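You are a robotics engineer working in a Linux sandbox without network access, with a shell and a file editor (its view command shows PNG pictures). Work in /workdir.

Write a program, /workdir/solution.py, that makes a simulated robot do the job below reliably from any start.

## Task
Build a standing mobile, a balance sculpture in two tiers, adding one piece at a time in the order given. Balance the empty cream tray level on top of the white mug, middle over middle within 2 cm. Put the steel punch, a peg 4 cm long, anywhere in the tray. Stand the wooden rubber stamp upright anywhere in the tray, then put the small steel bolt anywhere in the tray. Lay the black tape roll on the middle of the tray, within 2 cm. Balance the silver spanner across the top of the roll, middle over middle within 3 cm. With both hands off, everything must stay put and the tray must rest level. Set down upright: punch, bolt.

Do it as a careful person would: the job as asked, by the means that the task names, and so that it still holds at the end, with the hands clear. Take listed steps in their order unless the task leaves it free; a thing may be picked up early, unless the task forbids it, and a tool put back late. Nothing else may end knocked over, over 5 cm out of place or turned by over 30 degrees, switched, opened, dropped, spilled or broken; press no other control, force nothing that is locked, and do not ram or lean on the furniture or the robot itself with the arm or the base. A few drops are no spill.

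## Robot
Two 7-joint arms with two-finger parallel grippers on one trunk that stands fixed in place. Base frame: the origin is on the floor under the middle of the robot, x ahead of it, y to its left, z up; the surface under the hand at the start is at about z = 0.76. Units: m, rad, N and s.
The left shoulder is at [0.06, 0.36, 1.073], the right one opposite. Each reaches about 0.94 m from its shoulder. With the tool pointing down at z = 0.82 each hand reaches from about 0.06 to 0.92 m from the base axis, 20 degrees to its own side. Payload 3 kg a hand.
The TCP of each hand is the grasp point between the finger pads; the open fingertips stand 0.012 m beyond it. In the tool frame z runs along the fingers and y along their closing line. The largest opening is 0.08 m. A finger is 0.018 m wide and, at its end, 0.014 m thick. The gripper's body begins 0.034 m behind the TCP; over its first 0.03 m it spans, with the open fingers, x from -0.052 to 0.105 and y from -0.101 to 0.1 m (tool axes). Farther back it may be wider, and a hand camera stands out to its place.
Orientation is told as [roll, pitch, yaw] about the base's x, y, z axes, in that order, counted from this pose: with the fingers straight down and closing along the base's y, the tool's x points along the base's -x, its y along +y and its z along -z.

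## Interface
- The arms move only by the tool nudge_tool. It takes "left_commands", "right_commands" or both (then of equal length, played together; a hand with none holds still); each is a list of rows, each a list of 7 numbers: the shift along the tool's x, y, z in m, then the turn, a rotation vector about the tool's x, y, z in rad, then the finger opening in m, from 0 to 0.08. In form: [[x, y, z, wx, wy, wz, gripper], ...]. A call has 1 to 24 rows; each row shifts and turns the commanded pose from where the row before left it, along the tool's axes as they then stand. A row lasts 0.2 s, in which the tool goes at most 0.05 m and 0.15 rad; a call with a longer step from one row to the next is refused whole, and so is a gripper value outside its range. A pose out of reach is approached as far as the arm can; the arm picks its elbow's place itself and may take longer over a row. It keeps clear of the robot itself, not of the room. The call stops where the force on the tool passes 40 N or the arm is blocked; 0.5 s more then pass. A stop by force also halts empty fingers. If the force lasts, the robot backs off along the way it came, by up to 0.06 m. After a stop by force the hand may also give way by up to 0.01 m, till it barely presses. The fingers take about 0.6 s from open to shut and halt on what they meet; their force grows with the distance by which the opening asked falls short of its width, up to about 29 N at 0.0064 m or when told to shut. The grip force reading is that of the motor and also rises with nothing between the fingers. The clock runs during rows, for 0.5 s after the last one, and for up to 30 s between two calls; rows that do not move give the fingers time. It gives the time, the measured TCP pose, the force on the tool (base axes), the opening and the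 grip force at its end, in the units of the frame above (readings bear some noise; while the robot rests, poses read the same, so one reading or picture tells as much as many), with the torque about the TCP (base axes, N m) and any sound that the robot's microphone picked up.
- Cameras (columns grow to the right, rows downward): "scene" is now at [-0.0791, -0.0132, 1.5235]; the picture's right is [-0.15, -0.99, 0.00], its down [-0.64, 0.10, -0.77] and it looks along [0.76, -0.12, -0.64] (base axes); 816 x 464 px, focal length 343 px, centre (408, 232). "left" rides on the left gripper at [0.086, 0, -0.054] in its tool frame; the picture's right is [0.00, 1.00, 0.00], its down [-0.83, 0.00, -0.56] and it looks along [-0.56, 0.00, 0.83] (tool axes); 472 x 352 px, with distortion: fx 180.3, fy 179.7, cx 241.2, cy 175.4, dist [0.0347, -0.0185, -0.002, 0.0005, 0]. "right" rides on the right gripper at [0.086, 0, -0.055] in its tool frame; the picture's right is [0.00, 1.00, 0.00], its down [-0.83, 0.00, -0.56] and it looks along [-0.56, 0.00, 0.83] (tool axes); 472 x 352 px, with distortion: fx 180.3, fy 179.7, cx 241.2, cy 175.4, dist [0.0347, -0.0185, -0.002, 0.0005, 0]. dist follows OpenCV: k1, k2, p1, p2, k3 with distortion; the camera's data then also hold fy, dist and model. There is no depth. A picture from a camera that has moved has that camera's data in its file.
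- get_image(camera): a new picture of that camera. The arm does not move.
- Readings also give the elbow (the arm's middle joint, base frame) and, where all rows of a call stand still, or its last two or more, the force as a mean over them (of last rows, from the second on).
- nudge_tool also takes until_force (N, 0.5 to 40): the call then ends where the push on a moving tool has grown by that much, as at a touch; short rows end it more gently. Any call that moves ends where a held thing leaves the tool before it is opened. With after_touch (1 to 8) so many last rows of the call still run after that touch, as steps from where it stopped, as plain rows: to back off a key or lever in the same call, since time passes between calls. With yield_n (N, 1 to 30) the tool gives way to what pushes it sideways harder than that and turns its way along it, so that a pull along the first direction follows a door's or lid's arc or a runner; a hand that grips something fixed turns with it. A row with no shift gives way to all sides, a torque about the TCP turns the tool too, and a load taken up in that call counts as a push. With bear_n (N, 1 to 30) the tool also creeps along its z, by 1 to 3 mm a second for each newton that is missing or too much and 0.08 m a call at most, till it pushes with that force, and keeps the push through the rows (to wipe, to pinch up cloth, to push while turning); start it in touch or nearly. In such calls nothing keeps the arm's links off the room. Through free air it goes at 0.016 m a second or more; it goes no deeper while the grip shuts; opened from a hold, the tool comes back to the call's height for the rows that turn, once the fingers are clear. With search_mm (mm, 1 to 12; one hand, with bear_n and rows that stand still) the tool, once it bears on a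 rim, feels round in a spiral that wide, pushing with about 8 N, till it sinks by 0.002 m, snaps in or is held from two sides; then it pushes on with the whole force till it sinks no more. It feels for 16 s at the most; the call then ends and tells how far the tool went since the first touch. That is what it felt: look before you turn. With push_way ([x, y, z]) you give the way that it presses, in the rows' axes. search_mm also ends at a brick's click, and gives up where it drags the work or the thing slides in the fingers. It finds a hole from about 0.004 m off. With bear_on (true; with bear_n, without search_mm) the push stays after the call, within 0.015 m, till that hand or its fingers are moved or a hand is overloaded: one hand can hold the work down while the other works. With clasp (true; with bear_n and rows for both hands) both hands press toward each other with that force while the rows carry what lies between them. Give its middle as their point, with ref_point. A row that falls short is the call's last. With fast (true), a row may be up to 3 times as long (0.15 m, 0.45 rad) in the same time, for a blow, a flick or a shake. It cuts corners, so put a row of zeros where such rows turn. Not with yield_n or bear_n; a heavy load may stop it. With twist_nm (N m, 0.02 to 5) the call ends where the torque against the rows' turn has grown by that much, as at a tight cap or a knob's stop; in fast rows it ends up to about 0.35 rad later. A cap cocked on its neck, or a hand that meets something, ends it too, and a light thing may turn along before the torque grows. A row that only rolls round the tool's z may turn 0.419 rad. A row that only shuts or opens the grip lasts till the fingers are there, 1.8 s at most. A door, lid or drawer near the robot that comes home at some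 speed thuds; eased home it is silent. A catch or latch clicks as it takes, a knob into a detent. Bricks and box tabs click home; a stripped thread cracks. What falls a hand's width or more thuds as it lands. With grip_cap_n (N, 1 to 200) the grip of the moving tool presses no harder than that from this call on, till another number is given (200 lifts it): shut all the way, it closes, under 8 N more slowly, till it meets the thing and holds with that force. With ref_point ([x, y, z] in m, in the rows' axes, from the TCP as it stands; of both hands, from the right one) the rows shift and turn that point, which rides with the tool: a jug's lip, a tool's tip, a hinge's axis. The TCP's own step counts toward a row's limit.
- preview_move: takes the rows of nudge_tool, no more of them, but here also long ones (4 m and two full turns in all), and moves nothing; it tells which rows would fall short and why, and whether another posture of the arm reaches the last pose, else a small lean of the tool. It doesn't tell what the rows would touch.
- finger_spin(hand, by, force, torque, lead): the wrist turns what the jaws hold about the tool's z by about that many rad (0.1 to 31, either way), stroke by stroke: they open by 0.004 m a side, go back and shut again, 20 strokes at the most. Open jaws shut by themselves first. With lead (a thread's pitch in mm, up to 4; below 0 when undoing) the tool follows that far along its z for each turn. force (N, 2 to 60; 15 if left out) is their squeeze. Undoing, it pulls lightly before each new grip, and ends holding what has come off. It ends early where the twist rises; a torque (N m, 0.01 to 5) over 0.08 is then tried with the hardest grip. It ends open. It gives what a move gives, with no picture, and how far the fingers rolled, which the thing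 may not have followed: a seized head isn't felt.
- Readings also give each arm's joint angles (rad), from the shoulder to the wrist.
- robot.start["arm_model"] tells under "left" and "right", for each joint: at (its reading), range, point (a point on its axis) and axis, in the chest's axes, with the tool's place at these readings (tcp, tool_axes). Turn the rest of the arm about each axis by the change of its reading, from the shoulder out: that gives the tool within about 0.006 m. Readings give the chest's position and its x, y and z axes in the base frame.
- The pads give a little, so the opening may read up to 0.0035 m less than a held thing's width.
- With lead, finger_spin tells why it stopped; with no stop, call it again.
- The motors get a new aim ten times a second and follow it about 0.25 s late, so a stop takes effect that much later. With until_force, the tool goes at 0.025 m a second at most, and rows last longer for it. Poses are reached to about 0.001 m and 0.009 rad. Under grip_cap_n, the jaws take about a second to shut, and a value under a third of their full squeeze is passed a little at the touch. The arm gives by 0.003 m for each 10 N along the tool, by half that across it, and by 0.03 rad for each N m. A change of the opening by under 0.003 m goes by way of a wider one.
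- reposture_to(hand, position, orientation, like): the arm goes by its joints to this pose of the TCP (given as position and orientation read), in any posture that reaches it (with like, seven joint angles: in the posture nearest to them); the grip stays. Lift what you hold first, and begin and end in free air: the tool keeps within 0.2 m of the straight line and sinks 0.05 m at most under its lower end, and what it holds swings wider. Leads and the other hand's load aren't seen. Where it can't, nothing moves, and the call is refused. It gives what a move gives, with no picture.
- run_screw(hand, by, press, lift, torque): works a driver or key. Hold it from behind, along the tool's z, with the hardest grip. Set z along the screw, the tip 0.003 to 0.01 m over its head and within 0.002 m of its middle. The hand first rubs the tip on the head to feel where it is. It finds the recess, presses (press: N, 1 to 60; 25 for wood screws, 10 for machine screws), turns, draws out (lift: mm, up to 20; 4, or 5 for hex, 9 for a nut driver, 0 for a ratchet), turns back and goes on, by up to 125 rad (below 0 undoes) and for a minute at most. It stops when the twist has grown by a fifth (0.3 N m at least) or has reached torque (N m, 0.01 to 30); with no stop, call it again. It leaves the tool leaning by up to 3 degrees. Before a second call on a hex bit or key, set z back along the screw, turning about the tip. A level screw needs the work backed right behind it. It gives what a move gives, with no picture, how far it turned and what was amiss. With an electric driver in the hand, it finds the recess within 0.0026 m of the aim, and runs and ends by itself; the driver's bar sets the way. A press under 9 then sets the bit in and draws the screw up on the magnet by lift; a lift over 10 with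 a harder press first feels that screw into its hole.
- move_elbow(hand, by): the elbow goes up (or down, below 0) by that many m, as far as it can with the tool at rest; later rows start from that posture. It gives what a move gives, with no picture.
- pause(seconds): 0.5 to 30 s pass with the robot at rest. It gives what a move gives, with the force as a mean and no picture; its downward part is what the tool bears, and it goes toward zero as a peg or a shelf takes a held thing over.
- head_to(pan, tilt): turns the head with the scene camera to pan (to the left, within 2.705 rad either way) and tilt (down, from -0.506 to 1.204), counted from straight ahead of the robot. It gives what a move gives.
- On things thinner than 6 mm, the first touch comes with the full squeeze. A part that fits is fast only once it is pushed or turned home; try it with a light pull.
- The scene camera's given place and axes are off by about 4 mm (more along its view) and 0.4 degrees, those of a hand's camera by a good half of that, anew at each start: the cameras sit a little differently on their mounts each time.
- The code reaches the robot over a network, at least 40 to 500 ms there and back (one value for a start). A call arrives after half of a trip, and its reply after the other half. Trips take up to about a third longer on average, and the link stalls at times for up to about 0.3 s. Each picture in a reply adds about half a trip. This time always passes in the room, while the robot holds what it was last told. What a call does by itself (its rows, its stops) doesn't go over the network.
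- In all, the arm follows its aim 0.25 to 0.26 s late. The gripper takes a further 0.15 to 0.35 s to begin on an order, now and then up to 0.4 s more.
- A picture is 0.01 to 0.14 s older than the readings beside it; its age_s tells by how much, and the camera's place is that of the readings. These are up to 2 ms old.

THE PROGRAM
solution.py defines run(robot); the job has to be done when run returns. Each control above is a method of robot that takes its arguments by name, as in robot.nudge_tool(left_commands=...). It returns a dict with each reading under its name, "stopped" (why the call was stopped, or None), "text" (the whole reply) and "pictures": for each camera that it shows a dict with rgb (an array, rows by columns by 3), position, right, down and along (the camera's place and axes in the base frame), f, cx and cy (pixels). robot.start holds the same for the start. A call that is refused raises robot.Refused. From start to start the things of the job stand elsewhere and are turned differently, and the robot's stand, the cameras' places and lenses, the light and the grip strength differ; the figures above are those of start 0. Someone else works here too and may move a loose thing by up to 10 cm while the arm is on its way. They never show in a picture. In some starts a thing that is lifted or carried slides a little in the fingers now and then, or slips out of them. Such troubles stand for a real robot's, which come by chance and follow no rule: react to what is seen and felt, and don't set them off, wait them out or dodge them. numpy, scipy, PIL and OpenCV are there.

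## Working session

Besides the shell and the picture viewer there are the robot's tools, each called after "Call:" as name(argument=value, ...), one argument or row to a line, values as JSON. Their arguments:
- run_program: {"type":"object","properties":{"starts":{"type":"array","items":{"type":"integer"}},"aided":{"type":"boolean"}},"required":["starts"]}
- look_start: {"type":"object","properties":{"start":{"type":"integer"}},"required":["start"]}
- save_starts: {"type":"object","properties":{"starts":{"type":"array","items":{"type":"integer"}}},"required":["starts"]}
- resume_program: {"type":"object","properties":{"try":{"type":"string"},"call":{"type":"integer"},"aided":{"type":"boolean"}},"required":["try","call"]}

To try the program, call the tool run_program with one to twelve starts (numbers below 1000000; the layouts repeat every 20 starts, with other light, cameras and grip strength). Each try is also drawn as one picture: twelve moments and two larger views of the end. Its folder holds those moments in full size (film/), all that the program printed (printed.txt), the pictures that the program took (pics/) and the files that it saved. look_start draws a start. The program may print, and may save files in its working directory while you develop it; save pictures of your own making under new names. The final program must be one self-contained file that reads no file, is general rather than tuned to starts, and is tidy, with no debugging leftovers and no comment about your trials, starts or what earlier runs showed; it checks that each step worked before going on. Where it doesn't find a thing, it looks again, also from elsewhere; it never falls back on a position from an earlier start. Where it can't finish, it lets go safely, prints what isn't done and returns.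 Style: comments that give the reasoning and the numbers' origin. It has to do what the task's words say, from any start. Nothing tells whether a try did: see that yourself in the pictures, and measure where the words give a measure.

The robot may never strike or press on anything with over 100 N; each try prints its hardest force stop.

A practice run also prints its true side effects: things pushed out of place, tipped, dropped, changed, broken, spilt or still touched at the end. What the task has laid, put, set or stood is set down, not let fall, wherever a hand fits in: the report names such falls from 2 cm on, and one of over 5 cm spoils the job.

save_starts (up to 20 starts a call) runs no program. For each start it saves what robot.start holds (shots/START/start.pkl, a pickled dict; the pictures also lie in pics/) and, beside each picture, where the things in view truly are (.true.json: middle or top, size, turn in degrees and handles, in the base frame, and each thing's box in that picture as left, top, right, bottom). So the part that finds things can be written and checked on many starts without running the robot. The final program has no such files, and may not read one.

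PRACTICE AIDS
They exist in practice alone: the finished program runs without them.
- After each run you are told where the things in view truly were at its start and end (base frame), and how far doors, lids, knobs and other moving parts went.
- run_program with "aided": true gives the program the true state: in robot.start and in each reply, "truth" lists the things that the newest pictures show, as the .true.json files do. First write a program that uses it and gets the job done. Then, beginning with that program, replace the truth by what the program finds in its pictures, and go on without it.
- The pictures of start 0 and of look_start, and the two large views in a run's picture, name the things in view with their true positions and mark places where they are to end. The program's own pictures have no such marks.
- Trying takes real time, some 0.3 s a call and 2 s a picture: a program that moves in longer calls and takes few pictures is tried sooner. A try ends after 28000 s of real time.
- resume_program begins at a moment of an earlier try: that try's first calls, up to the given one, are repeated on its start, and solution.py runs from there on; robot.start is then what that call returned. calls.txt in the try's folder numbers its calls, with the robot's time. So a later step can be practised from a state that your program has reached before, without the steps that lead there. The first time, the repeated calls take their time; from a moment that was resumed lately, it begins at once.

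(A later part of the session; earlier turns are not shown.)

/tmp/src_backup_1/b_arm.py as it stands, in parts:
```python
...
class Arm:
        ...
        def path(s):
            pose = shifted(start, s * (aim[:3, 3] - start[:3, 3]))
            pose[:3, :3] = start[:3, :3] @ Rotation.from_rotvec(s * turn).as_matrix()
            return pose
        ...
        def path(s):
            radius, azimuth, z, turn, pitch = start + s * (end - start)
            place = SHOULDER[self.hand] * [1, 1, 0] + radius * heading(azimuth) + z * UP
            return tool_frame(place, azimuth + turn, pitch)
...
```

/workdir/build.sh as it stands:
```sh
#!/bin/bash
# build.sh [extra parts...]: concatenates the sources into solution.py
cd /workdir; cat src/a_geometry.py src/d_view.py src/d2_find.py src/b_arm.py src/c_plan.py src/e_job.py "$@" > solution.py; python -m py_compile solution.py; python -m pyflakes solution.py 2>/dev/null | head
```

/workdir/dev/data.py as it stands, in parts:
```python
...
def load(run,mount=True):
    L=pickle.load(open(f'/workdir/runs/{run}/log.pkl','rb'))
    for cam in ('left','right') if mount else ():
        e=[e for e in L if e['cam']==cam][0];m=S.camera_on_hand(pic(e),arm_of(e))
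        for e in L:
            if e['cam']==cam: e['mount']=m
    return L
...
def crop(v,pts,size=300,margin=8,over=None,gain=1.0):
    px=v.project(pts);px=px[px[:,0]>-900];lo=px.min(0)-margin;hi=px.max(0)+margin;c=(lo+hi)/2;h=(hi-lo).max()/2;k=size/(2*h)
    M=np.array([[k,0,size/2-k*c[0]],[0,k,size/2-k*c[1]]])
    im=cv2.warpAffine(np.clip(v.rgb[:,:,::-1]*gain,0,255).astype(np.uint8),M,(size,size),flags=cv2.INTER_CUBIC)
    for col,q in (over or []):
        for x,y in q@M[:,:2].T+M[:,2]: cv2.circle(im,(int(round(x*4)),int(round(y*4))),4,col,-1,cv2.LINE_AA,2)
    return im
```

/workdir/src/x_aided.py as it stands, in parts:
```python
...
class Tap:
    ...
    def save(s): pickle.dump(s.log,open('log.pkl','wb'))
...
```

```bash
cd /workdir && cat src/d2_find.py src/b_arm.py
```

```text
# --------------------------------------------------------------------------------------
# Finding a thing: its colour gives places to try, its edges decide.
# --------------------------------------------------------------------------------------

# colour: the map in which it makes a blob; size: that blob's radius; period: the turn after
# which it looks the same (0 if round); least: the edge score from which a fit counts, set
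# between what the thing itself and what other things score; share: the least part of its
# outline that has its colour (polished steel mirrors the bench, the roll is mostly black).
Look = namedtuple("Look", "colour size period least share")
LOOKS = {"tray": Look("pale", 0.070, np.pi, 0.55, 0.75), "mug": Look("pale", 0.035, 2 * np.pi, 0.50, 0.7),
         "roll": Look("wood", 0.035, 0, 0.45, 0.0), "stamp": Look("wood", 0.018, np.pi, 0.40, 0.4),
         "spanner": Look("pale", 0.040, 2 * np.pi, 0.38, 0.3), "punch": Look("pale", 0.010, np.pi, 0.40, 0.05),
         "bolt": Look("pale", 0.007, np.pi / 3, 0.27, 0.05)}
STEEL = ("spanner", "punch", "bolt")


def ramp(values, low, high):
    return np.clip((values - low) / (high - low), 0, 1)


def colours(view):
    """How much each pixel looks like the green bench, like wood or card, or pale. Ratios
    make this independent of the light."""
    red, green, blue = cv2.GaussianBlur(view.rgb, (0, 0), 0.7).transpose(2, 0, 1)
    bench = ramp((green - red) / (green + red + 20), 0.06, 0.14) * ramp(green / (blue + 1), 0.85, 1.0)
    wood = ramp((red - blue) / (red + blue + 20), 0.10, 0.18) * (red > green)
    level = np.median(green[bench > 0.9]) if np.any(bench > 0.9) else 100
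    pale = (1 - bench) * (1 - wood) * ramp(green / level, 0.4, 0.8)
    return {name: (values * view.open).astype(np.float32) for name, values in dict(bench=bench, wood=wood, pale=pale).items()}


def silhouette(view, things, grow=0):
    """1 where the things appear, widened by so many pixels."""
    mask = np.zeros(view.open.shape, np.uint8)
    for name, pose in things.items():
        for part in SHAPES[name].parts:
            pixels = view.project(along(contour(view.eye, part, pose), 0.002)[0])
            pixels = pixels[pixels[:, 0] > -1000]
            if len(pixels) > 2:
                cv2.fillConvexPoly(mask, cv2.convexHull((4 * pixels).round().astype(np.int32)), 1, shift=2)
    return cv2.dilate(mask, cv2.getStructuringElement(cv2.MORPH_ELLIPSE, (2 * grow + 1,) * 2))


def colouring(view, name, pose, things):
    """The share of each colour inside a thing's outline, and of bench in a band round it."""
    per_mm = 0.001 * view.focal[0] / max((pose[:3, 3] - view.eye) @ view.axes[2], 0.02)
    body = silhouette(view, {name: pose})
    distance = cv2.distanceTransform(1 - body, cv2.DIST_L2, 3)
    free = (view.open > 0) & (silhouette(view, without(things, name), 2) == 0)
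    inside, band = free & (body > 0), free & (distance > 1.2 + per_mm) & (distance < 2.5 + 8 * per_mm)
    shares = {colour: values[inside].sum() / max(inside.sum(), 1) for colour, values in view.colours.items()}
    return shares, view.colours["bench"][band].sum() / max(band.sum(), 1)


def fit_thing(view, name, pose, things, shift, turn=0.12, rounds=6):
    """The best fit of a thing that may have slid and turned so far on its level."""
    hidden = screen(view.eye, name, pose, things)
    return fit_edges(view, lambda pose: edges(view, name, pose, hidden), pose,
                     sliding(shift, turn if LOOKS[name].period else 0), middle(name, pose), rounds)


def merit(fit):
    """A fit's score, less where little of the thing is in sight: few edges fit anywhere."""
    return fit.score * min(fit.seen / 0.6, 1)


def fit_at(view, name, spot, things, shift, rests):
    """The best fit of a thing near a spot, however it is turned, in any of these postures."""
    fits = []
    for rest in rests:
        period = 2 * np.pi if fallen(rest) else LOOKS[name].period
        count = max(int(np.ceil(period / 0.45)), 1)
        rough = [fit_thing(view, name, frame(spot, yaw) @ rest, things, shift, period / count / 2, 2)
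                 for yaw in np.linspace(0, period, count, endpoint=False)]
        fits += [fit_thing(view, name, fit.pose, things, shift / 4) for fit in sorted(rough, key=merit)[-2:]]
    return max(fits, key=merit)


def seeds(view, name, things, region, count=5):
    """Places on the bench at which the picture has a blob of the thing's colour and size."""
    look, unknown = LOOKS[name], 1 - silhouette(view, without(things, name), 2)
    pixels = view.project(Bench.GRID + RIMS[name][:, 2].max() / 2 * UP)
    plan = view.sample(view.colours[look.colour] * unknown, pixels)
    if name in STEEL:       # small and slim: where the bench is mostly covered, it is something else
        clutter = view.sample((view.open - view.colours["bench"] - view.colours["wood"]) * unknown, pixels)
        plan *= ramp(cv2.GaussianBlur(clutter, (0, 0), 0.02 / Bench.CELL), 0.55, 0.3)
    sigma = 0.7 * look.size / Bench.CELL
    blob = cv2.GaussianBlur(plan, (0, 0), sigma) - cv2.GaussianBlur(plan, (0, 0), 2.5 * sigma)
    peaks = (blob == ndimage.maximum_filter(blob, 2 * int(sigma) + 3)) & region & (blob > 0.01)
    return list(Bench.GRID[peaks][np.argsort(-blob[peaks])[:count]])


def seeds_in_tray(view, name, things, count=3):
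    """Places on the tray's floor at which the picture has something darker than the floor."""
    tray = things["tray"]
    cells = np.dstack([*np.meshgrid(np.linspace(-0.1, 0.1, 101), np.linspace(-0.085, 0.085, 86)), np.full((86, 101), TRAY_FLOOR)])
    floor = transform(tray, cells)
    pixels = view.project(floor + 0.004 * UP)
    pieces = {other: things[other] for other in PIECES if other in things and other != name}
    free = view.sample(view.open * (1 - silhouette(view, pieces, 2)), pixels) > 0.9
    if not free.any():
        return []
    blue = view.sample(view.rgb, pixels)[..., 2]
    dark = free * ramp(blue / np.median(blue[free]), 0.8, 0.5)
    blob = cv2.GaussianBlur(dark, (0, 0), 350 * LOOKS[name].size)
    peaks = (blob == ndimage.maximum_filter(blob, 11)) & (blob > 0.02)
    return list(floor[peaks][np.argsort(-blob[peaks])[:count]])


def plausible(view, name, fit, things):
    """Whether a fit is good enough, and has the right colours, to be the thing."""
    look = LOOKS[name]
    if merit(fit) < look.least * (1 if view.on_hand else 0.8):      # the head's picture is coarser
        return False
    if any(np.linalg.norm(middle(name, fit.pose) - middle(other, pose)) < 0.015 and not {name, other} & {"tray", "roll"}
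           for other, pose in without(things, name).items()):
        return False
    if extent(name, fit.pose)[0] > BENCH_Z + 0.002:     # the colours are for things on the bench
        return True
    inside, bench_around = colouring(view, name, fit.pose, things)
    return inside[look.colour] >= look.share and (name not in STEEL or bench_around > 0.5)


def search(view, name, things, region, rests):
    """The plausible fits of a thing in a picture."""
    spots = seeds(view, name, things, region)
    if name in PIECES and "tray" in things:
        spots += seeds_in_tray(view, name, things)
    base = {"tray": "mug", "spanner": "roll"}.get(name)
    if base in things:
        spots.append(at_height(things[base], level_under(name, things[base][:3, 3], things))[:3, 3])
    shift = {"tray": 0.04, "roll": 0.055}.get(name, max(LOOKS[name].size, 0.014))   # how far off a seed may be
    fits = [fit_at(view, name, spot, things, shift, rests) for spot in spots]
    return [fit for fit in fits if plausible(view, name, fit, things)]


def fit_held(view, name, pose, tool):
    """Where a thing hangs in the fingers, given where it should. It may have slid down or
    swung; that is believed only if it fits clearly better, as the hand shades the thing."""
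    across = tool[:3, 1]

    def fit(sunk, sink, swing):
        freedoms = [(0, 0, sink, 0, 0, 0), (0, 0, 0, *swing * across), (0, 0, 0, *0.6 * swing * np.cross(across, UP)),
                    (0, 0, 0, 0, 0, 0.1)]
        return fit_edges(view, lambda pose: edges(view, name, pose), shifted(pose, -sunk * UP), freedoms, tool[:3, 3])
    slid = max((fit(sunk, 0.005, 0.15) for sunk in (0.004, 0.013, 0.022)), key=lambda fit: fit.score)
    return slid.pose if slid.score > fit(0, 0.002, 0.04).score + 0.14 else pose


# --------------------------------------------------------------------------------------
# The arms: what they reach, what they would touch, and how they are moved.
# --------------------------------------------------------------------------------------

HANDS = ("left", "right")
SIDE = {"left": 1.0, "right": -1.0}
SHOULDER = {hand: np.array([0.06, 0.36 * SIDE[hand], 1.073]) for hand in HANDS}
# Link lengths from robot.start["arm_model"].
UPPER_ARM, FOREARM, WRIST_OFFSET, WRIST_BACK = 0.3266, 0.3928, 0.088, 0.207
# The last joint's range, counted toward the arm's own side, less 0.3 rad because the arm
# swings its elbow as it likes.
TWIST_RANGE = (-3.35, 1.78)
WIDE_OPEN = 0.08


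def arm_posture(hand, tools):
    """Elbow-up posture for each tool pose: (reachable, stretch, twist, wrist, elbow)."""
    z_axis = tools[:, :3, 2]
    top = tools[:, :3, 3] - WRIST_BACK * z_axis
    forearm = radial = unit((top - SHOULDER[hand]) * [1, 1, 0])
    for _ in range(4):
        outward = unit(forearm - z_axis * np.sum(forearm * z_axis, 1, keepdims=True))
        wrist = top - WRIST_OFFSET * outward
        span = np.linalg.norm(wrist - SHOULDER[hand], axis=1, keepdims=True)
        line = (wrist - SHOULDER[hand]) / span
        above = unit(UP - line * line[:, 2:])
        foot = (UPPER_ARM ** 2 - FOREARM ** 2 + span ** 2) / (2 * span)
        rise = np.sqrt(np.maximum(UPPER_ARM ** 2 - foot ** 2, 0))
        elbow = SHOULDER[hand] + foot * line + rise * above
        # The wrist's offset continues the forearm; where that points along the tool, the
        # arm keeps the offset radial by swinging its elbow.
        forearm = unit(wrist - elbow) + 0.3 * radial
    twist = SIDE[hand] * np.arctan2(-np.sum(outward * tools[:, :3, 1], 1),
                                    -np.sum(outward * tools[:, :3, 0], 1))
    twist = wrap(twist - np.mean(TWIST_RANGE)) + np.mean(TWIST_RANGE)
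    span = span[:, 0]
    # From shoulder to wrist the arm spans 0.719 m when straight and about 0.25 m when folded.
    reachable = ((span > 0.27) & (span < 0.705) & (np.sum(outward * radial, 1) > 0.6)
                 & (twist > TWIST_RANGE[0]) & (twist < TWIST_RANGE[1]))
    return reachable, span, twist, wrist, elbow


def hand_boxes(opening):
    """The hand as boxes (lowest corner, highest corner) in the tool frame."""
    boxes = [((-0.052, -0.101, -0.105), (0.040, 0.101, -0.034)),    # body
             ((0.030, -0.030, -0.105), (0.105, 0.030, -0.034)),     # camera and its bracket
             ((-0.055, -0.055, -0.270), (0.055, 0.055, -0.105))]    # flange and last link
    # A finger: its tip, then two steps for the slope out to its root.
    for half_width, inner, outer, z0, z1 in ((0.009, 0.0, 0.014, -0.004, 0.012),
                                             (0.010, 0.003, 0.020, -0.016, -0.004),
                                             (0.011, 0.008, 0.027, -0.034, -0.016)):
        near, far = opening / 2 + inner, opening / 2 + outer
        boxes += [((-half_width, near, z0), (half_width, far, z1)),
                  ((-half_width, -far, z0), (half_width, -near, z1))]
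    return np.array(boxes)


def box_distance(points, boxes):
    """Smallest signed distance from any of the points to any of the boxes."""
    if len(points) == 0:
        return np.inf
    middle, half = boxes.mean(1), (boxes[:, 1] - boxes[:, 0]) / 2
    over = np.abs(points[:, None] - middle) - half
    return (np.linalg.norm(np.maximum(over, 0), axis=2) + np.minimum(over.max(2), 0)).min()


def hand_clearance(tool, opening, points):
    local = transform(inverse(tool), points)
    return box_distance(local[np.abs(local[:, :2]).max(1) < 0.14], hand_boxes(opening))


def body_height(tool):
    """How far a leaning hand's body and camera are above the bench. Their corners are
    rounded off; these points were measured by touch."""
    return transform(tool, [(-0.052, 0, -0.045), (0.077, 0, -0.034), (0.105, 0, -0.054)])[:, 2].min() - BENCH_Z


def link_clearance(wrist, elbow, points):
    """Distance from the wrist and forearm, taken as 0.12 m thick and 0.22 m wide."""
    points = points[points[:, 2] > wrist[2] - 0.12]
    if len(points) == 0:
        return np.inf
    along = unit(elbow - wrist)
    across = unit(np.cross(UP, along))
    local = (points - wrist) @ np.array([along, across, np.cross(along, across)]).T
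    return np.linalg.norm(local - np.clip(local, [0, -0.05, 0], [FOREARM, 0.05, 0]), axis=1).min() - 0.06


class Trouble(Exception):
    """A step didn't work; the job goes on from a new look at the things concerned."""


class Dropped(Trouble):
    """The thing in the hand has left it."""


class Blocked(Trouble):
    """An arm met something or didn't get where it was sent."""


class Impasse(Trouble):
    """A thing can't be found, or there is no way to move it as things stand."""

    def __init__(self, name, reason):
        super().__init__(f"the {name} {reason}")
        self.name = name


class Arm:
    """One arm. Each move starts from the measured pose, so errors don't add up."""

    def __init__(self, robot, hand):
        self.robot, self.hand = robot, hand
        self.opening = WIDE_OPEN
        self.load = self.held = None    # the thing in the hand, and its pose in the tool frame
        self.read(robot.start)
        self.camera = camera_on_hand(robot.start["pictures"][hand], self)

    def read(self, reply):
        roll, pitch, yaw = reply[self.hand + "_orientation"]
        self.tool = frame(reply[self.hand + "_position"], yaw, pitch, roll) @ FINGERS_DOWN
        self.gap = reply[self.hand + "_finger_gap"]
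        self.twist = reply[self.hand + "_joint angles"][6]

    def empty(self):
        """The thinnest thing held, the tray's wall, keeps the fingers 3.7 mm apart."""
        return self.gap < 0.002

    def send(self, rows, **options):
        """Runs rows of motion; gives the reason if they were stopped."""
        rows = [[float(v) for v in row] + [float(self.opening)] for row in rows]
        try:
            reply = self.robot.nudge_tool(**{self.hand + "_commands": rows}, **options)
        except self.robot.Refused as refusal:
            raise Blocked(f"a move of the {self.hand} hand was refused: {refusal}")
        self.read(reply)
        if self.load and (self.empty() or "left the tool" in (reply["stopped"] or "")):
            raise Dropped(f"the {self.load} slipped out of the hand")
        return reply["stopped"]

    def follow(self, poses, step, **options):
        """Runs through the poses at up to step m and 0.13 rad a row. Speeding up and slowing
        down over three rows halves the error at the end and is gentle on the load."""
        poses = [self.tool, *poses]
        cost = np.cumsum([0] + [max(np.linalg.norm(b[:3, 3] - a[:3, 3]) / step,
                                    np.linalg.norm(turn_between(a, b)) / 0.13, 1e-6)
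                                for a, b in zip(poses, poses[1:])])
        calls = int(np.ceil(cost[-1] / 20))
        count = int(np.ceil(cost[-1] / calls)) + 3
        speeds = np.minimum(np.minimum(np.arange(count) + 1, np.arange(count, 0, -1)), 4)
        for call in range(calls):
            rows, before = [], self.tool
            for mark in (call + np.cumsum(speeds) / speeds.sum()) / calls * cost[-1]:
                k = min(np.searchsorted(cost, mark), len(poses) - 1)
                after = between(poses[k - 1], poses[k], (mark - cost[k - 1]) / (cost[k] - cost[k - 1]))
                rows.append([*transform(inverse(before), after[:3, 3]), *turn_between(before, after)])
                before = after
            stopped = self.send(rows, **options)
            if stopped:
                raise Blocked(f"the {self.hand} hand was {stopped}")
            if (np.linalg.norm(self.tool[:3, 3] - before[:3, 3]) > 0.012
                    or np.linalg.norm(turn_between(self.tool, before)) > 0.08):
                raise Blocked(f"the {self.hand} hand fell short of its aim")

    def go(self, aim, step=0.03, **options):
        self.follow([aim], step, **options)

    def rise_to(self, z, step=0.03):
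        if z > self.tool[2, 3] + 0.002:
            self.go(at_height(self.tool, z), step)

    def settle(self, aim, step, **options):
        """Goes to the aim and trims away the millimetre or two by which a move misses."""
        for _ in range(4):
            if (np.linalg.norm(self.tool[:3, 3] - aim[:3, 3]) < 0.0008
                    and np.linalg.norm(turn_between(self.tool, aim)) < 0.01):
                return
            self.go(aim, step, **options)

    def arc_to(self, aim, bulge=0.0):
        """Poses along a path in polar coordinates about the shoulder: between two reachable
        poses it stays reachable, and the wrist turns the way that avoids its stop."""
        def polar(tool, twist):
            dx, dy = tool[:2, 3] - SHOULDER[self.hand][:2]
            azimuth = np.arctan2(dy, dx)
            guess = SIDE[self.hand] * twist
            turn = guess + wrap(yaw_of(tool) - azimuth - guess)
            return np.array([np.hypot(dx, dy), azimuth, tool[2, 3], turn, pitch_of(tool)])
        stages = np.linspace(polar(self.tool, self.twist), polar(aim, arm_posture(self.hand, aim[None])[2][0]), 61)
        stages[:, 0] += bulge * np.sin(np.linspace(0, np.pi, 61))
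        return np.array([tool_frame(SHOULDER[self.hand] * [1, 1, 0] + radius * heading(azimuth) + z * UP,
                                    azimuth + turn, pitch) for radius, azimuth, z, turn, pitch in stages])

    def set_fingers(self, opening):
        self.opening = opening
        self.send([[0] * 6] * 2)

    def feel_down(self, z, step=0.001, force=0.6):
        """Goes straight down, to the height z at most; tells whether it touched something.
        0.6 N is just over the sensor's noise, and half of what tips the empty tray."""
        depth = self.tool[2, 3] - z
        count = max(int(np.ceil(depth / step)), 1)
        row = [*(self.tool[:3, :3].T @ (-depth / count * UP)), 0, 0, 0]
        return any(self.send([row] * min(24, count - first), until_force=force) for first in range(0, count, 24))
```

```bash
cd /workdir && cat src/c_plan.py src/x_aided.py; cat dev/pick.py dev/data.py
```

```text
# --------------------------------------------------------------------------------------
# Planning: which hand takes a thing, how, by which route, and where it is set down.
# --------------------------------------------------------------------------------------

# height: of the TCP over the thing's underside; width: of the part between the pads, as the
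# fingers read it; opening: of the fingers on the way in; lift: how high it is carried over
# the bench, just so high that it falls clear of the fingers should it slip out.
Hold = namedtuple("Hold", "height width opening lift")
HOLDS = {
    "tray": Hold(0.019, 0.004, 0.028, 0.025),       # the wall, fingertips 3 mm over the floor
    "punch": Hold(0.028, 0.009, 0.032, 0.028),      # the shank, above the foot
    "stamp": Hold(0.055, 0.024, 0.048, 0.031),      # the knob's widest part
    "bolt": Hold(0.021, 0.007, 0.030, 0.022),       # the shank, above the head
    "roll": Hold(0.034, 0.019, 0.042, 0.030),       # the wall: the roll is wider than the hand
    "spanner": Hold(0.0, 0.013, 0.036, 0.018),      # the shaft's middle, as low as the fingers go
}
LET_GO = 0.012      # the fingers open by this much to let go: 5 mm of play on each side
ENOUGH = 0.008      # least clearance planned for: sight is good to about 3 mm, the arm to 2
PLENTY = 0.025      # more clearance than this earns nothing
BERTH = 0.018       # kept beside and over things in passing
ALOFT = 0.105       # an empty hand travels this high: over the mug, wherever that may be
TURNS = np.arange(24) * np.pi / 12
# The hand's pitch. Upright fingers first; a leaning hand reaches farther, or past a tall
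# neighbour. To stand a fallen thing up, it leans as far as the bench allows, first one way
# and then the other.
UPRIGHT, LEANING, RIGHTING = (0.0,), (-0.55, -0.3, 0.25, 0.45, 0.65), (-0.55,)

Goal = namedtuple("Goal", "pose any_yaw cost", defaults=(0.0,))
Move = namedtuple("Move", "score hand pick place")


def tip_depth(pitch):
    """How far the fingertips' lowest corner is under the TCP."""
    return 0.012 * np.cos(pitch) + 0.009 * abs(np.sin(pitch))


def grasps(name, pose, pitch):
    """The tool poses that hold a thing."""
    hub, own = transform(pose, HOLDS[name].height * UP), yaw_of(pose)
    hub[2] = max(hub[2] * (name != "spanner"), extent(name, pose)[0] + tip_depth(pitch) + 0.001)
    if name == "tray":      # the middle of a long wall: the shortest lever
        spots = [(0.093 * heading(own + side), own + flip)
                 for side in (-np.pi / 2, np.pi / 2) for flip in (0, np.pi)]
    elif name == "roll":    # anywhere round the wall, with either finger in the hole
        spots = [(0.0478 * heading(yaw + side), yaw) for yaw in TURNS for side in (-np.pi / 2, np.pi / 2)]
    elif name == "spanner":
        spots = [(0, own), (0, own + np.pi)]
    elif fallen(pose):      # across the shank; a leaning hand points toward the foot
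        to_tip = np.arctan2(pose[1, 2], pose[0, 2])
        spots = [(0, to_tip + np.pi)] * (pitch <= 0) + [(0, to_tip)] * (pitch >= 0)
    else:                   # shanks and knob are round
        spots = [(0, yaw + own * (name == "stamp")) for yaw in TURNS]
    return [tool_frame(hub + offset, yaw, pitch) for offset, yaw in spots]


def set_downs(name, goal, held):
    """The tool poses that bring a thing, held at this pose in the tool frame, to the goal.
    Where the bench keeps the hand from pitching far enough, a peg is set down on its
    foot's edge: it tips over only from 0.45 rad on, so from 0.3 it rights itself."""
    up = held[:3, :3] @ goal.pose[2, :3]
    wanted, level = np.arctan2(up[0], -up[2]), extent(name, goal.pose)[0]
    for pitch in wanted - np.sign(wanted) * np.arange(0, 0.31, 0.03):
        tool = tool_frame((0, 0, 0), 0, pitch)
        thing = tool @ held
        tool = shifted(tool, [-thing[0, 3], -thing[1, 3], level - extent(name, thing)[0]])
        if -0.6 < pitch < 1.3 and body_height(tool) > 0.004:
            turn = goal.pose[:3, :3] @ thing[:3, :3].T
            yaws = TURNS if goal.any_yaw else [np.arctan2(turn[1, 0] - turn[0, 1], turn[0, 0] + turn[1, 1])]
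            return [frame(goal.pose[:3, 3] * [1, 1, 0], yaw) @ tool for yaw in yaws]
    return []


class Space:
    """Rates tool poses among some things. mishaps: (hand, tool pose) pairs that went wrong."""

    def __init__(self, things, bench, mishaps=()):
        self.points, self.bench, self.mishaps = obstacle_points(things), bench, mishaps
        self.clutter, self.known = bench.clutter(), {}

    def rate(self, hand, tools, opening):
        """A score for each pose, about its clearance in m; -inf if it can't be used."""
        keys = [(hand, opening, (np.round(tool[:3], 3) + 0.0).tobytes()) for tool in tools]
        fresh = [k for k, key in enumerate(keys) if key not in self.known]
        if fresh:
            poses = np.array([tools[k] for k in fresh])
            reachable, span, twist, wrist, elbow = arm_posture(hand, poses)
            reachable &= arm_posture(hand, poses + frame(0.1 * UP) - np.eye(4))[0]     # and the way in
            for i, k in enumerate(fresh):
                self.known[keys[k]] = -np.inf
                if not reachable[i]:
                    continue
                room = min(hand_clearance(poses[i], opening, self.points),
                           link_clearance(wrist[i], elbow[i], self.points) - 0.01)
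                if room >= ENOUGH:
                    self.known[keys[k]] = min(room, PLENTY) - self.strain(hand, poses[i], span[i], twist[i])
        return np.array([self.known[key] for key in keys])

    def strain(self, hand, tool, span, twist):
        """What a pose loses for a stretched arm, a wrist near its stop, a leaning hand, a hand
        low over clutter, or a mishap there; scaled to compare with m of clearance."""
        corners = transform(tool, [(x, y, -0.034) for x in (-0.05, 0.04) for y in (-0.1, 0, 0.1)] + [(0.1, 0, -0.034)])
        over_clutter = np.sum(self.bench.at(self.clutter, corners) & (corners[:, 2] < BENCH_Z + 0.08))
        mishaps = sum(other == hand and apart(tool, pose) < 0.04 and np.linalg.norm(turn_between(tool, pose)) < 0.4
                      for other, pose in self.mishaps)
        return (0.15 * max(span - 0.66, 0) + 0.15 * max(0.31 - span, 0) + 0.0005 * abs(twist + 0.4)
                + 0.012 * abs(pitch_of(tool)) + 0.0012 * over_clutter + 0.02 * mishaps)


def best_place(name, hand, held, goals, space, like=None):
    """The best (score, tool pose) for setting down a thing that is held, or None. like: a
    pose to stay with, unless another is clearly better."""
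    options = [(tool, goal.cost) for goal in goals for tool in set_downs(name, goal, held)]
    if not options:
        return None
    tools, costs = zip(*options)
    scores = space.rate(hand, tools, HOLDS[name].width + LET_GO) - costs
    if like is not None:
        scores -= [0.03 * min(abs(wrap(yaw_of(tool) - yaw_of(like))) + 10 * apart(tool, like), 0.3) for tool in tools]
    k = int(np.argmax(scores))
    return (scores[k], tools[k]) if np.isfinite(scores[k]) else None


def picks(name, pose, space, pitches):
    """The usable grasps as (score, hand, tool pose), best first."""
    tools = [tool for pitch in pitches for tool in grasps(name, pose, pitch)]
    found = [(score, hand, tool) for hand in HANDS
             for score, tool in zip(space.rate(hand, tools, HOLDS[name].opening), tools) if np.isfinite(score)]
    return sorted(found, key=lambda pick: -pick[0])


def best_move(name, pose, goals, space, leans=(UPRIGHT, LEANING)):
    """The best way to take a thing from its pose to one of the goals in one grasp, or None."""
    best = None
    for pitches in leans:
        for score, hand, tool in picks(name, pose, space, pitches):
            if best and score * 1.2 + 0.2 * PLENTY <= best.score:
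                break
            place = best_place(name, hand, inverse(tool) @ pose, goals, space)
            if place:
                # The tighter end counts most; a shorter turn of the wrist breaks ties.
                total = (min(score, place[0]) + 0.2 * (score + place[0])
                         - 0.0003 * abs(wrap(yaw_of(place[1]) - yaw_of(tool))))
                if not best or total > best.score:
                    best = Move(total, hand, tool, place[1])
        if best and best.score > 0.018:
            break
    return best


def goals_on_tray(name, things):
    """Where a piece may go, given what stands on the mug so far.

    The tray (120 g) tips when the common weight leaves the mug's rim, 39 mm from the
    middle. The roll needs the inner 57.5 mm, so the punch (45 g) stands just outside that,
    at one end, and draws the weight 22 mm off; the stamp (30 g) at the other end draws
    it back. The bolt (10 g) goes beside the punch, where the tall stamp is out of the
    hand's way. The spanner lies across the tray, so that it points at neither."""
    tray = things["tray"]
    floor = frame(tray[:3, 3] + TRAY_FLOOR * UP, yaw_of(tray))
    if name == "punch":
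        return [Goal(floor @ frame((end * 0.080, 0, 0)), True) for end in (-1, 1)]
    end = np.sign(transform(inverse(floor), things["punch"][:3, 3])[0])
    if name == "stamp":     # midway between the roll's place and the wall
        return [Goal(floor @ frame((-end * 0.082, 0, 0), yaw), False) for yaw in (-np.pi / 2, np.pi / 2)]
    if name == "bolt":
        return [Goal(floor @ frame((end * 0.060, side * 0.056, 0)), True) for side in (-1, 1)]
    if name == "roll":
        return [Goal(floor, True)]
    top = things["roll"][:3, 3] + (ROLL_TOP - SHAFT_UNDER) * UP
    face = RESTS[name][int(things[name][2, 2] < 0)]
    return [Goal(frame(top, yaw_of(tray) + side * np.pi / 2 + skew) @ face, False, 0.005 * abs(skew))
            for side in (-1, 1) for skew in (0, -0.4, 0.4)]


def goals_of(name, things):
    """Where a thing may go in the sculpture. The tray is best with both its ends equally
    far from the nearer shoulder."""
    if name != "tray":
        return goals_on_tray(name, things)
    mug = things["mug"]
    dx, dy = min((mug[:2, 3] - SHOULDER[hand][:2] for hand in HANDS), key=np.linalg.norm)
    return [Goal(frame(mug[:3, 3] + MUG_TOP * UP, np.arctan2(dy, dx) + yaw), False, 0.004 * abs(np.cos(yaw)))
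            for yaw in TURNS]


def free_spots(name, rest, near, hands, obstacles, bench):
    """Goals on the bare bench for a thing in this posture, near a place and with room for
    a hand round them, best first. hands: groups of hands; one of each must reach there.
    obstacles: sets of things to keep away from."""
    blocked = np.zeros(Bench.SHAPE, bool)
    for things in obstacles:
        for other, pose in things.items():
            blocked |= bench.outline(transform(pose, RIMS[other]))
    from_things, from_rest = bench.room(blocked), bench.room(bench.clutter() | ~bench.top)
    spots = Bench.GRID[::6, ::6].reshape(-1, 3)
    for group in hands:
        radii = [np.linalg.norm((spots - SHOULDER[hand])[:, :2], axis=1) for hand in group]
        spots = spots[np.any([(radius > 0.37) & (radius < 0.78) for radius in radii], 0)] if group else spots[:0]
    # A long or fallen thing has to point a way that suits the hand; the others may point anywhere.
    pointed = name in ("tray", "spanner") or fallen(rest)
    corners = transform(rest, RIMS[name])
    footprint = lattice(corners.min(0) * [1, 1, 0], corners.max(0) * [1, 1, 0], 0.02)
    goals = []
    for yaw in TURNS[::3] if pointed else [0]:
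        points = spots[:, None] + transform(frame(yaw=yaw), footprint)
        room, margin = bench.at(from_things, points).min(1), bench.at(from_rest, points).min(1)
        costs = (np.linalg.norm((spots - near)[:, :2], axis=1) + 4 * np.maximum(0.11 - room, 0)
                 + 2 * np.maximum(0.06 - margin, 0))
        goals += [Goal(frame(spots[k], yaw) @ rest, not pointed, 0.02 * costs[k])
                  for k in np.flatnonzero((room > 0.025) & (margin > 0.015))]
    return sorted(goals, key=lambda goal: goal.cost)


def route(arm, aim, things, bench):
    """Tool poses from above where the hand is to above the aim, over everything on the way.
    A load is kept low and over the bench, and round things rather than over them where a
    wider or tighter arc does that: a slip is then a short fall on bare bench."""
    relief, from_edge = bench.relief(things, BERTH), bench.room(~bench.top)
    body = np.vstack([lattice(low, high, 0.025) for low, high in hand_boxes(arm.opening)])
    if arm.load:
        body = np.vstack([body, transform(arm.held, RIMS[arm.load][::3])])
    lift = HOLDS[arm.load].lift if arm.load else ALOFT
    berth = BERTH * (2 if arm.load == "tray" else 1)    # the hand's camera can't see the tray sag
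    under_link = np.array([0.06 * (heading(angle) - UP) for angle in TURNS[::4]])
    best = None
    for bulge in (0, -0.06, 0.06, -0.13, 0.13) if arm.load else (0,):
        tools = arm.arc_to(aim, bulge)
        reachable, _, _, wrist, elbow = arm_posture(arm.hand, tools)
        if bulge and not reachable.all():
            continue
        points = body @ tools[:, :3, :3].transpose(0, 2, 1) + tools[:, None, :3, 3]
        swept = np.cumsum(np.r_[0, np.linalg.norm(np.diff(points[..., :2], axis=0), axis=2).mean(1)])
        points = np.hstack([points] + [(wrist + share * (elbow - wrist))[:, None] + under_link for share in (0, 0.3)])
        floor = bench.at(relief, points)
        lacking = np.maximum(floor + berth * (floor > 0), lift) + BENCH_Z - points[..., 2]
        needs = tools[:, 2, 3] + lacking.max(1)
        heights = np.max(needs - 2.5 * np.abs(swept - swept[:, None]), axis=1)      # climbs of 68 degrees
        tools[:, 2, 3] = heights if arm.load else np.maximum(heights, tools[:, 2, 3])
        centres = (tools @ arm.held if arm.load else tools)[:, :3, 3]
        risk = 0.03 + centres[:, 2] - BENCH_Z + 6 * np.maximum(0.06 - bench.at(from_edge, centres), 0)
        cost = np.sum(risk[1:] * np.linalg.norm(np.diff(centres, axis=0), axis=1))
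        if not best or cost < best[0]:
            best = cost, tools
    return best[1]


def hover_height(name, pose):
    """The TCP's height for a good look at the whole of a thing."""
    low, high = extent(name, pose)
    return low + 0.17 if name == "tray" else max(high + 0.085, low + ALOFT + 0.016)


def vantages(name, pose, things, space, arms):
    """Places for a close look at a thing as (hand, tool pose, camera's place), best first:
    little of it hidden, room round the hand, and a short way there."""
    base, z = middle(name, pose), hover_height(name, pose)
    outline, found = transform(pose, RIMS[name][::4]), []
    for arm in arms.values():
        tools = [tool_frame(base + (z + extra - base[2]) * (np.tan(pitch) * heading(yaw) + UP), yaw, pitch)
                 for yaw in TURNS[::2] for pitch in (0, -0.35, 0.35) for extra in (0, 0.06)]
        for tool, score in zip(tools, space.rate(arm.hand, tools, WIDE_OPEN)):
            if np.isfinite(score):
                eye = (tool @ arm.camera)[:3, 3]
                hidden = screen(eye, name, pose, things)(outline).mean()
                way = apart(tool, arm.tool) + 0.1 * abs(wrap(yaw_of(tool) - yaw_of(arm.tool)))
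                found.append((score - 0.05 * hidden - 0.01 * way - 0.1 * (tool[2, 3] - z), arm.hand, tool, eye))
    return [entry[1:] for entry in sorted(found, key=lambda entry: -entry[0])]




import pickle, io, contextlib, time, traceback, sys
TRUE_NAMES={'sample tray':'tray','mug':'mug','spare punch':'punch','rubber stamp':'stamp','cover bolt':'bolt','duct tape':'roll','spanner':'spanner'}
def true_poses(truth):
    out={}
    for t in truth or []:
        if 'centre' not in t or t['name'] not in TRUE_NAMES: continue
        n=TRUE_NAMES[t['name']];yaw=np.radians(t['yaw']);c=np.array(t['centre'])
        c[2]-=t['size'][2]/2
        if n=='spanner': c[2]+=0.0005
        if abs(c[2]-0.76)<0.0011: c[2]=0.76
        if n=='mug': c-=0.019*heading(yaw)
        if n=='tray': yaw+=np.pi/2
        if n=='bolt': yaw+=np.pi/6
        out[n]=(frame(c,yaw),t['tilt'])
    return out
class Tap:
    """Records pictures with truth."""
    def __init__(s,robot):
        s.robot=robot;s.start=robot.start;s.Refused=robot.Refused;s.log=[];s.last=robot.start;s.tag='start';s.n=0;s.job=None;s.truth={};s.hook=None
        for c,p in robot.start['pictures'].items(): s.keep(c,p,robot.start)
    def keep(s,c,p,r):
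        s.log.append(dict(cam=c,tag=s.tag,n=s.n,things=dict(s.job.things) if s.job else {},pic={k:(v if k!='rgb' else cv2.imencode('.png',np.asarray(v))[1]) for k,v in p.items()},truth=r.get('truth'),read={k:v for k,v in s.last.items() if k not in('pictures','truth','text')}))
    def __getattr__(s,name):
        f=getattr(s.robot,name)
        def call(**kw):
            if s.hook and name=='nudge_tool':
                r=s.hook(s,f,kw)
            else: r=f(**kw)
            s.n+=1
            if 'time' in r: s.last=r
            if name=='get_image':
                fr=sys._getframe(1);names=[]
                while fr and len(names)<4:
                    if fr.f_code.co_name not in('w','<listcomp>','look','step','work'): names.append(fr.f_code.co_name+(':'+fr.f_locals['name'] if isinstance(fr.f_locals.get('name'),str) and not names else ''))
                    fr=fr.f_back
                s.tag=' '.join(names[:2])
            for c,p in (r.get('pictures') or {}).items(): s.keep(c,p,r)
            extra=[l for l in r['text'].split('\n') if l.startswith(('heard','stopped')) and 'as much as was asked' not in l]
            if name!='get_image' and extra: print('   [%d] %s'%(s.n,[l[:70] for l in extra]))
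            if r.get('truth'): s.truth.update(true_poses(r['truth']));s.raw=r['truth']
            return r
        return call
    def save(s): pickle.dump(s.log,open('log.pkl','wb'))
def traced(cls):
    def err(job,n):
        T=job.robot.truth
        if n not in T or n not in job.things: return ''
        p=job.things[n];t,tilt=T[n];c=transform(p,RIMS[n][:,2].max()/2*UP);tc=t[:3,3]+RIMS[n][:,2].max()/2*UP
        return 'at %s tilt %.0f | err %s true tilt %s'%(np.round(middle(n,p),3),np.degrees(tilt_of(p)),np.round((c-tc)*1000),tilt)
    def wrap_(m):
        f=getattr(cls,m)
        def w(self,*a,**k):
            n=a[0] if isinstance(a[0],str) else a[0].load
            i0=len(self.robot.log)
            if m=='take': print('[%d] take %s %s score %.3f pick %s yaw %.0f pitch %.2f -> %s yaw %.0f pitch %.2f'%(self.robot.n,n,a[1].hand,a[1].score,np.round(a[1].pick[:3,3],3),np.degrees(yaw_of(a[1].pick)),pitch_of(a[1].pick),np.round(a[1].place[:3,3],3),np.degrees(yaw_of(a[1].place)),pitch_of(a[1].place)))
            if m in('topple','put_down'): print('[%d] %s %s'%(self.robot.n,m,n))
            if m=='let_go': print('   let go, %.1f mm over plan, gap %.4f'%((a[0].tool[2,3]-self.aim[1][2,3])*1000,a[0].gap))
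            r=f(self,*a,**k)
            if m in('find','set_down'): print('[%d] %s %s pics %d-%d %s%s'%(self.robot.n,m,n,i0,len(self.robot.log)-1,err(self,n),' unsure %s'%self.unsure if self.unsure and m!='find' else ''))
            return r
        setattr(cls,m,w)
    for m in ('find','take','set_down','topple','put_down','let_go'): wrap_(m)
    g=cls.note
    def note(self,t):
        a=self.arms[self.aim[0]];print('   [%d] pic %d hand at %s'%(self.robot.n,len(self.robot.log)-1,np.round(a.tool[:3,3],3)));g(self,t)
    cls.note=note
def dev_run(robot,hook=None,before=None):
    traced(Job)
    tap,buf=Tap(robot),io.StringIO();tap.hook=hook
    try:
        with contextlib.redirect_stdout(buf):
            job=tap.job=Job(tap)
            try:
                if before: before(job)
                job.work()
            except Exception: print('CRASH',traceback.format_exc())
            job.withdraw();print('LEFT',job.to_do(),'cpu %.0f'%time.process_time())
    finally:
        tap.save();open('log.txt','w').write(buf.getvalue())
        print('\n'.join(l[:100] for l in buf.getvalue().split('\n') if l.startswith(('Looking','Stuck','CRASH','LEFT')))[-600:])
run=dev_run
import sys
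from logm import *
ims=[]
for spec in sys.argv[3:]:
    run,idx=spec.split(':');L=load(run)
    for i in map(int,idx.split(',')):
        im=img(L[i])[:,:,::-1].copy();cv2.putText(im,f"{run[4:]} {i} {L[i]['cam']} {L[i]['tag']}",(5,15),0,0.5,(0,255,255),1);ims.append(im)
mont(ims,'/workdir/view/m.png',int(sys.argv[1]),float(sys.argv[2]))
import sys,pickle,cv2,glob,os,numpy as np
sys.path.insert(0,'/workdir/dev')
from mont import mont
import types
def build(parts=('a_geometry','d_view','d2_find','b_arm','c_plan','e_job','x_aided')):
    m=types.ModuleType('S');src=''.join(open(f'/workdir/src/{p}.py').read() for p in parts)
    open('/tmp/S_build.py','w').write(src);exec(compile(src,'/tmp/S_build.py','exec'),m.__dict__);return m
S=build()
RUNS=sorted(os.path.basename(os.path.dirname(p)) for p in glob.glob('/workdir/runs/*/log.pkl'))
def pic(e): return dict(e['pic'],rgb=img(e))
def load(run,mount=True):
    L=pickle.load(open(f'/workdir/runs/{run}/log.pkl','rb'))
    for cam in ('left','right') if mount else ():
        e=[e for e in L if e['cam']==cam][0];m=S.camera_on_hand(pic(e),arm_of(e))
        for e in L:
            if e['cam']==cam: e['mount']=m
    return L
def img(e): return cv2.imdecode(e['pic']['rgb'],1)
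class A: pass
def arm_of(e):
    if e['cam']=='scene': return None
    a=A();h=e['cam'];r=e['read'];ro,pi,ya=r[h+'_orientation']
    a.tool=S.frame(r[h+'_position'],ya,pi,ro)@S.FINGERS_DOWN;a.gap=r[h+'_finger_gap'];a.hand=h;a.camera=e.get('mount');return a
def view(e):
    p=dict(e['pic']);p['rgb']=img(e);a=arm_of(e);return S.View(p,a.tool@a.camera if a else S.camera_pose(p),a)
def truth(e): return S.true_poses(e['truth'])
def crop(v,pts,size=300,margin=8,over=None,gain=1.0):
    px=v.project(pts);px=px[px[:,0]>-900];lo=px.min(0)-margin;hi=px.max(0)+margin;c=(lo+hi)/2;h=(hi-lo).max()/2;k=size/(2*h)
    M=np.array([[k,0,size/2-k*c[0]],[0,k,size/2-k*c[1]]])
    im=cv2.warpAffine(np.clip(v.rgb[:,:,::-1]*gain,0,255).astype(np.uint8),M,(size,size),flags=cv2.INTER_CUBIC)
    for col,q in (over or []):
        for x,y in q@M[:,:2].T+M[:,2]: cv2.circle(im,(int(round(x*4)),int(round(y*4))),4,col,-1,cv2.LINE_AA,2)
    return im
```

View /workdir/runs/009_start0/film.png

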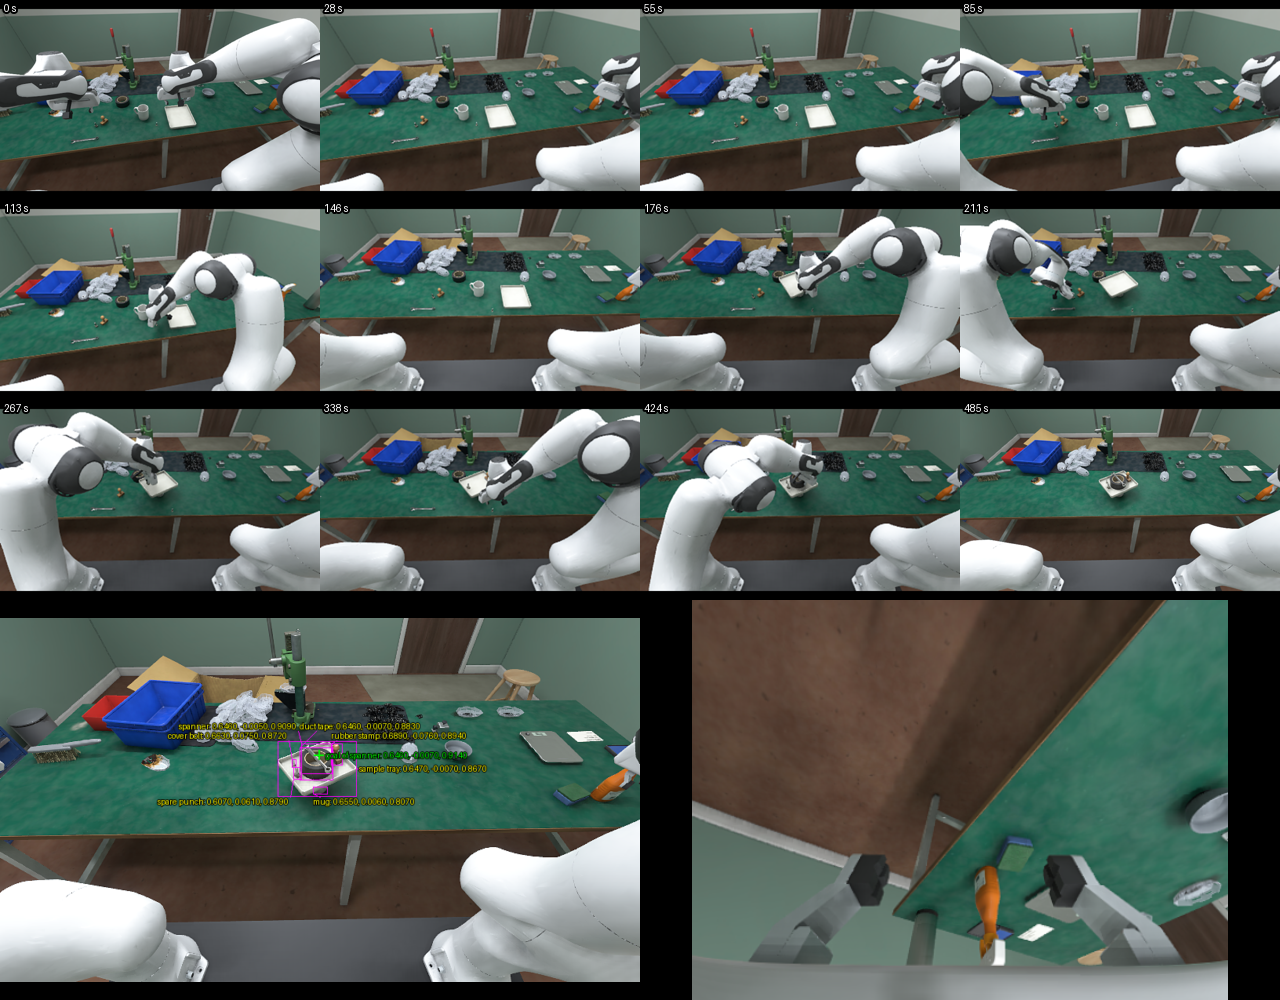

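```bash
cd /workdir && ls start0/pics pics | head -30; python -c "
from PIL import Image
im=Image.open('start0/pics/000_scene.png');print(im.size)
im.crop((230,180,560,330)).resize((1320,600),Image.LANCZOS).save('view/m.png')"; cat start0/pics/000_scene.json | head -c 1500; echo; python - <<'E'
import json
d=json.load(open('/workdir/shots/0/pics/000_scene.true.json')) if __import__('os').path.exists('/workdir/shots/0/pics/000_scene.true.json') else None
print(d)
E
```

```text
pics:

start0/pics:
000_left.json
000_left.png
000_right.json
000_right.png
000_scene.json
000_scene.png
(816, 464)
{"position": [-0.0791, -0.0132, 1.5235], "right": [-0.1534, -0.9882, 0.0], "down": [-0.6359, 0.0987, -0.7654], "along": [0.7564, -0.1174, -0.6435], "f": 343.3, "cx": 408.0, "cy": 232.0, "age_s": 0.047}
{'time_s': 0.0, 'things': [{'name': 'sample tray', 'centre': [0.605, -0.278, 0.772], 'size': [0.19, 0.22, 0.025], 'yaw': 90.0, 'tilt': 0, 'foot_top_z': [0.76, 0.785], 'box': [420, 243, 501, 307]}, {'name': 'mug', 'centre': [0.655, 0.006, 0.807], 'size': [0.116, 0.078, 0.095], 'yaw': 63.0, 'tilt': 0, 'foot_top_z': [0.76, 0.855], 'handles': [[0.68, 0.054, 0.815]], 'box': [341, 243, 379, 284]}, {'name': 'spare punch', 'centre': [0.61, 0.329, 0.78], 'size': [0.022, 0.016, 0.04], 'yaw': 40.0, 'tilt': 0, 'foot_top_z': [0.76, 0.8], 'box': [240, 289, 251, 303]}, {'name': 'sample tray', 'top': [0.605, -0.278, 0.764], 'size': [0.182, 0.212], 'yaw': 90.0}, {'name': 'rubber stamp', 'centre': [0.635, 0.277, 0.795], 'size': [0.052, 0.026, 0.07], 'yaw': 139.0, 'tilt': 0, 'foot_top_z': [0.76, 0.83], 'box': [255, 272, 277, 297]}, {'name': 'cover bolt', 'centre': [0.553, -0.096, 0.773], 'size': [0.014, 0.012, 0.026], 'yaw': 37.0, 'tilt': 0, 'foot_top_z': [0.76, 0.786], 'box': [397, 289, 402, 298]}, {'name':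 'duct tape', 'centre': [0.833, 0.154, 0.784], 'size': [0.115, 0.115, 0.048], 'yaw': -178.0, 'tilt': 0, 'foot_top_z': [0.76, 0.808], 'box': [293, 219, 331, 253]}, {'name': 'spanner', 'centre': [0.503, 0.381, 0.764], 'size': [0.174, 0.03, 0.009], 'yaw': 90.0, 'tilt': 1, 'foot_top_z': [0.758, 0.769], 'handles': [[0.504, 0.382, 0.764]], 'box': [180, 325, 252, 344]}]}
```

View /workdir/view/m.png

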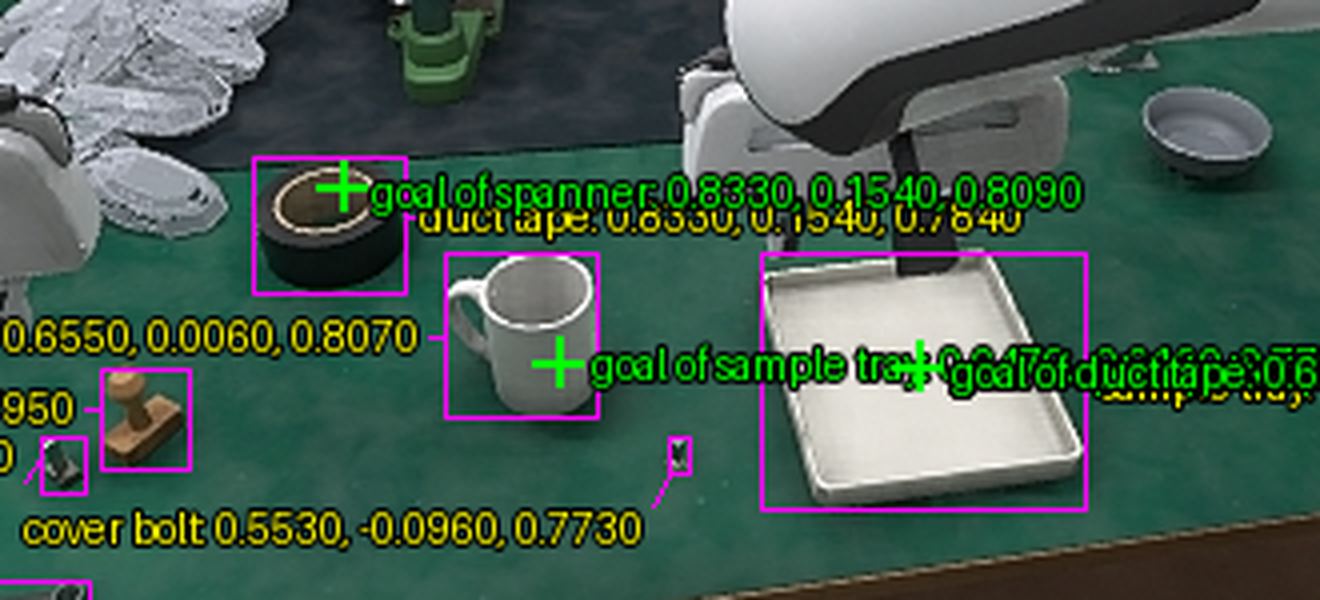

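```bash
cd /workdir && python - <<'E'
import json,numpy as np
c=json.load(open('start0/pics/000_scene.json'))
for p in [(0.646,-0.011,0.77),(0.655,0.006,0.77),(0.833,0.154,0.809),(0.605,-0.278,0.765)]:
    d=np.array(p)-c['position'];z=d@c['along'];print(p,((d@c['right']/z*c['f']+c['cx'])-230)*4,((d@c['down']/z*c['f']+c['cy'])-180)*4)
E
./build.sh src/x_aided.py
```

```text
(0.646, -0.011, 0.77) 561.2602705445393 361.99708387873466
(0.655, 0.006, 0.77) 537.9058718432218 355.9310914082457
(0.833, 0.154, 0.809) 341.20449802170924 187.79997295905162
(0.605, -0.278, 0.765) 919.6213900332241 366.1668609249168
```

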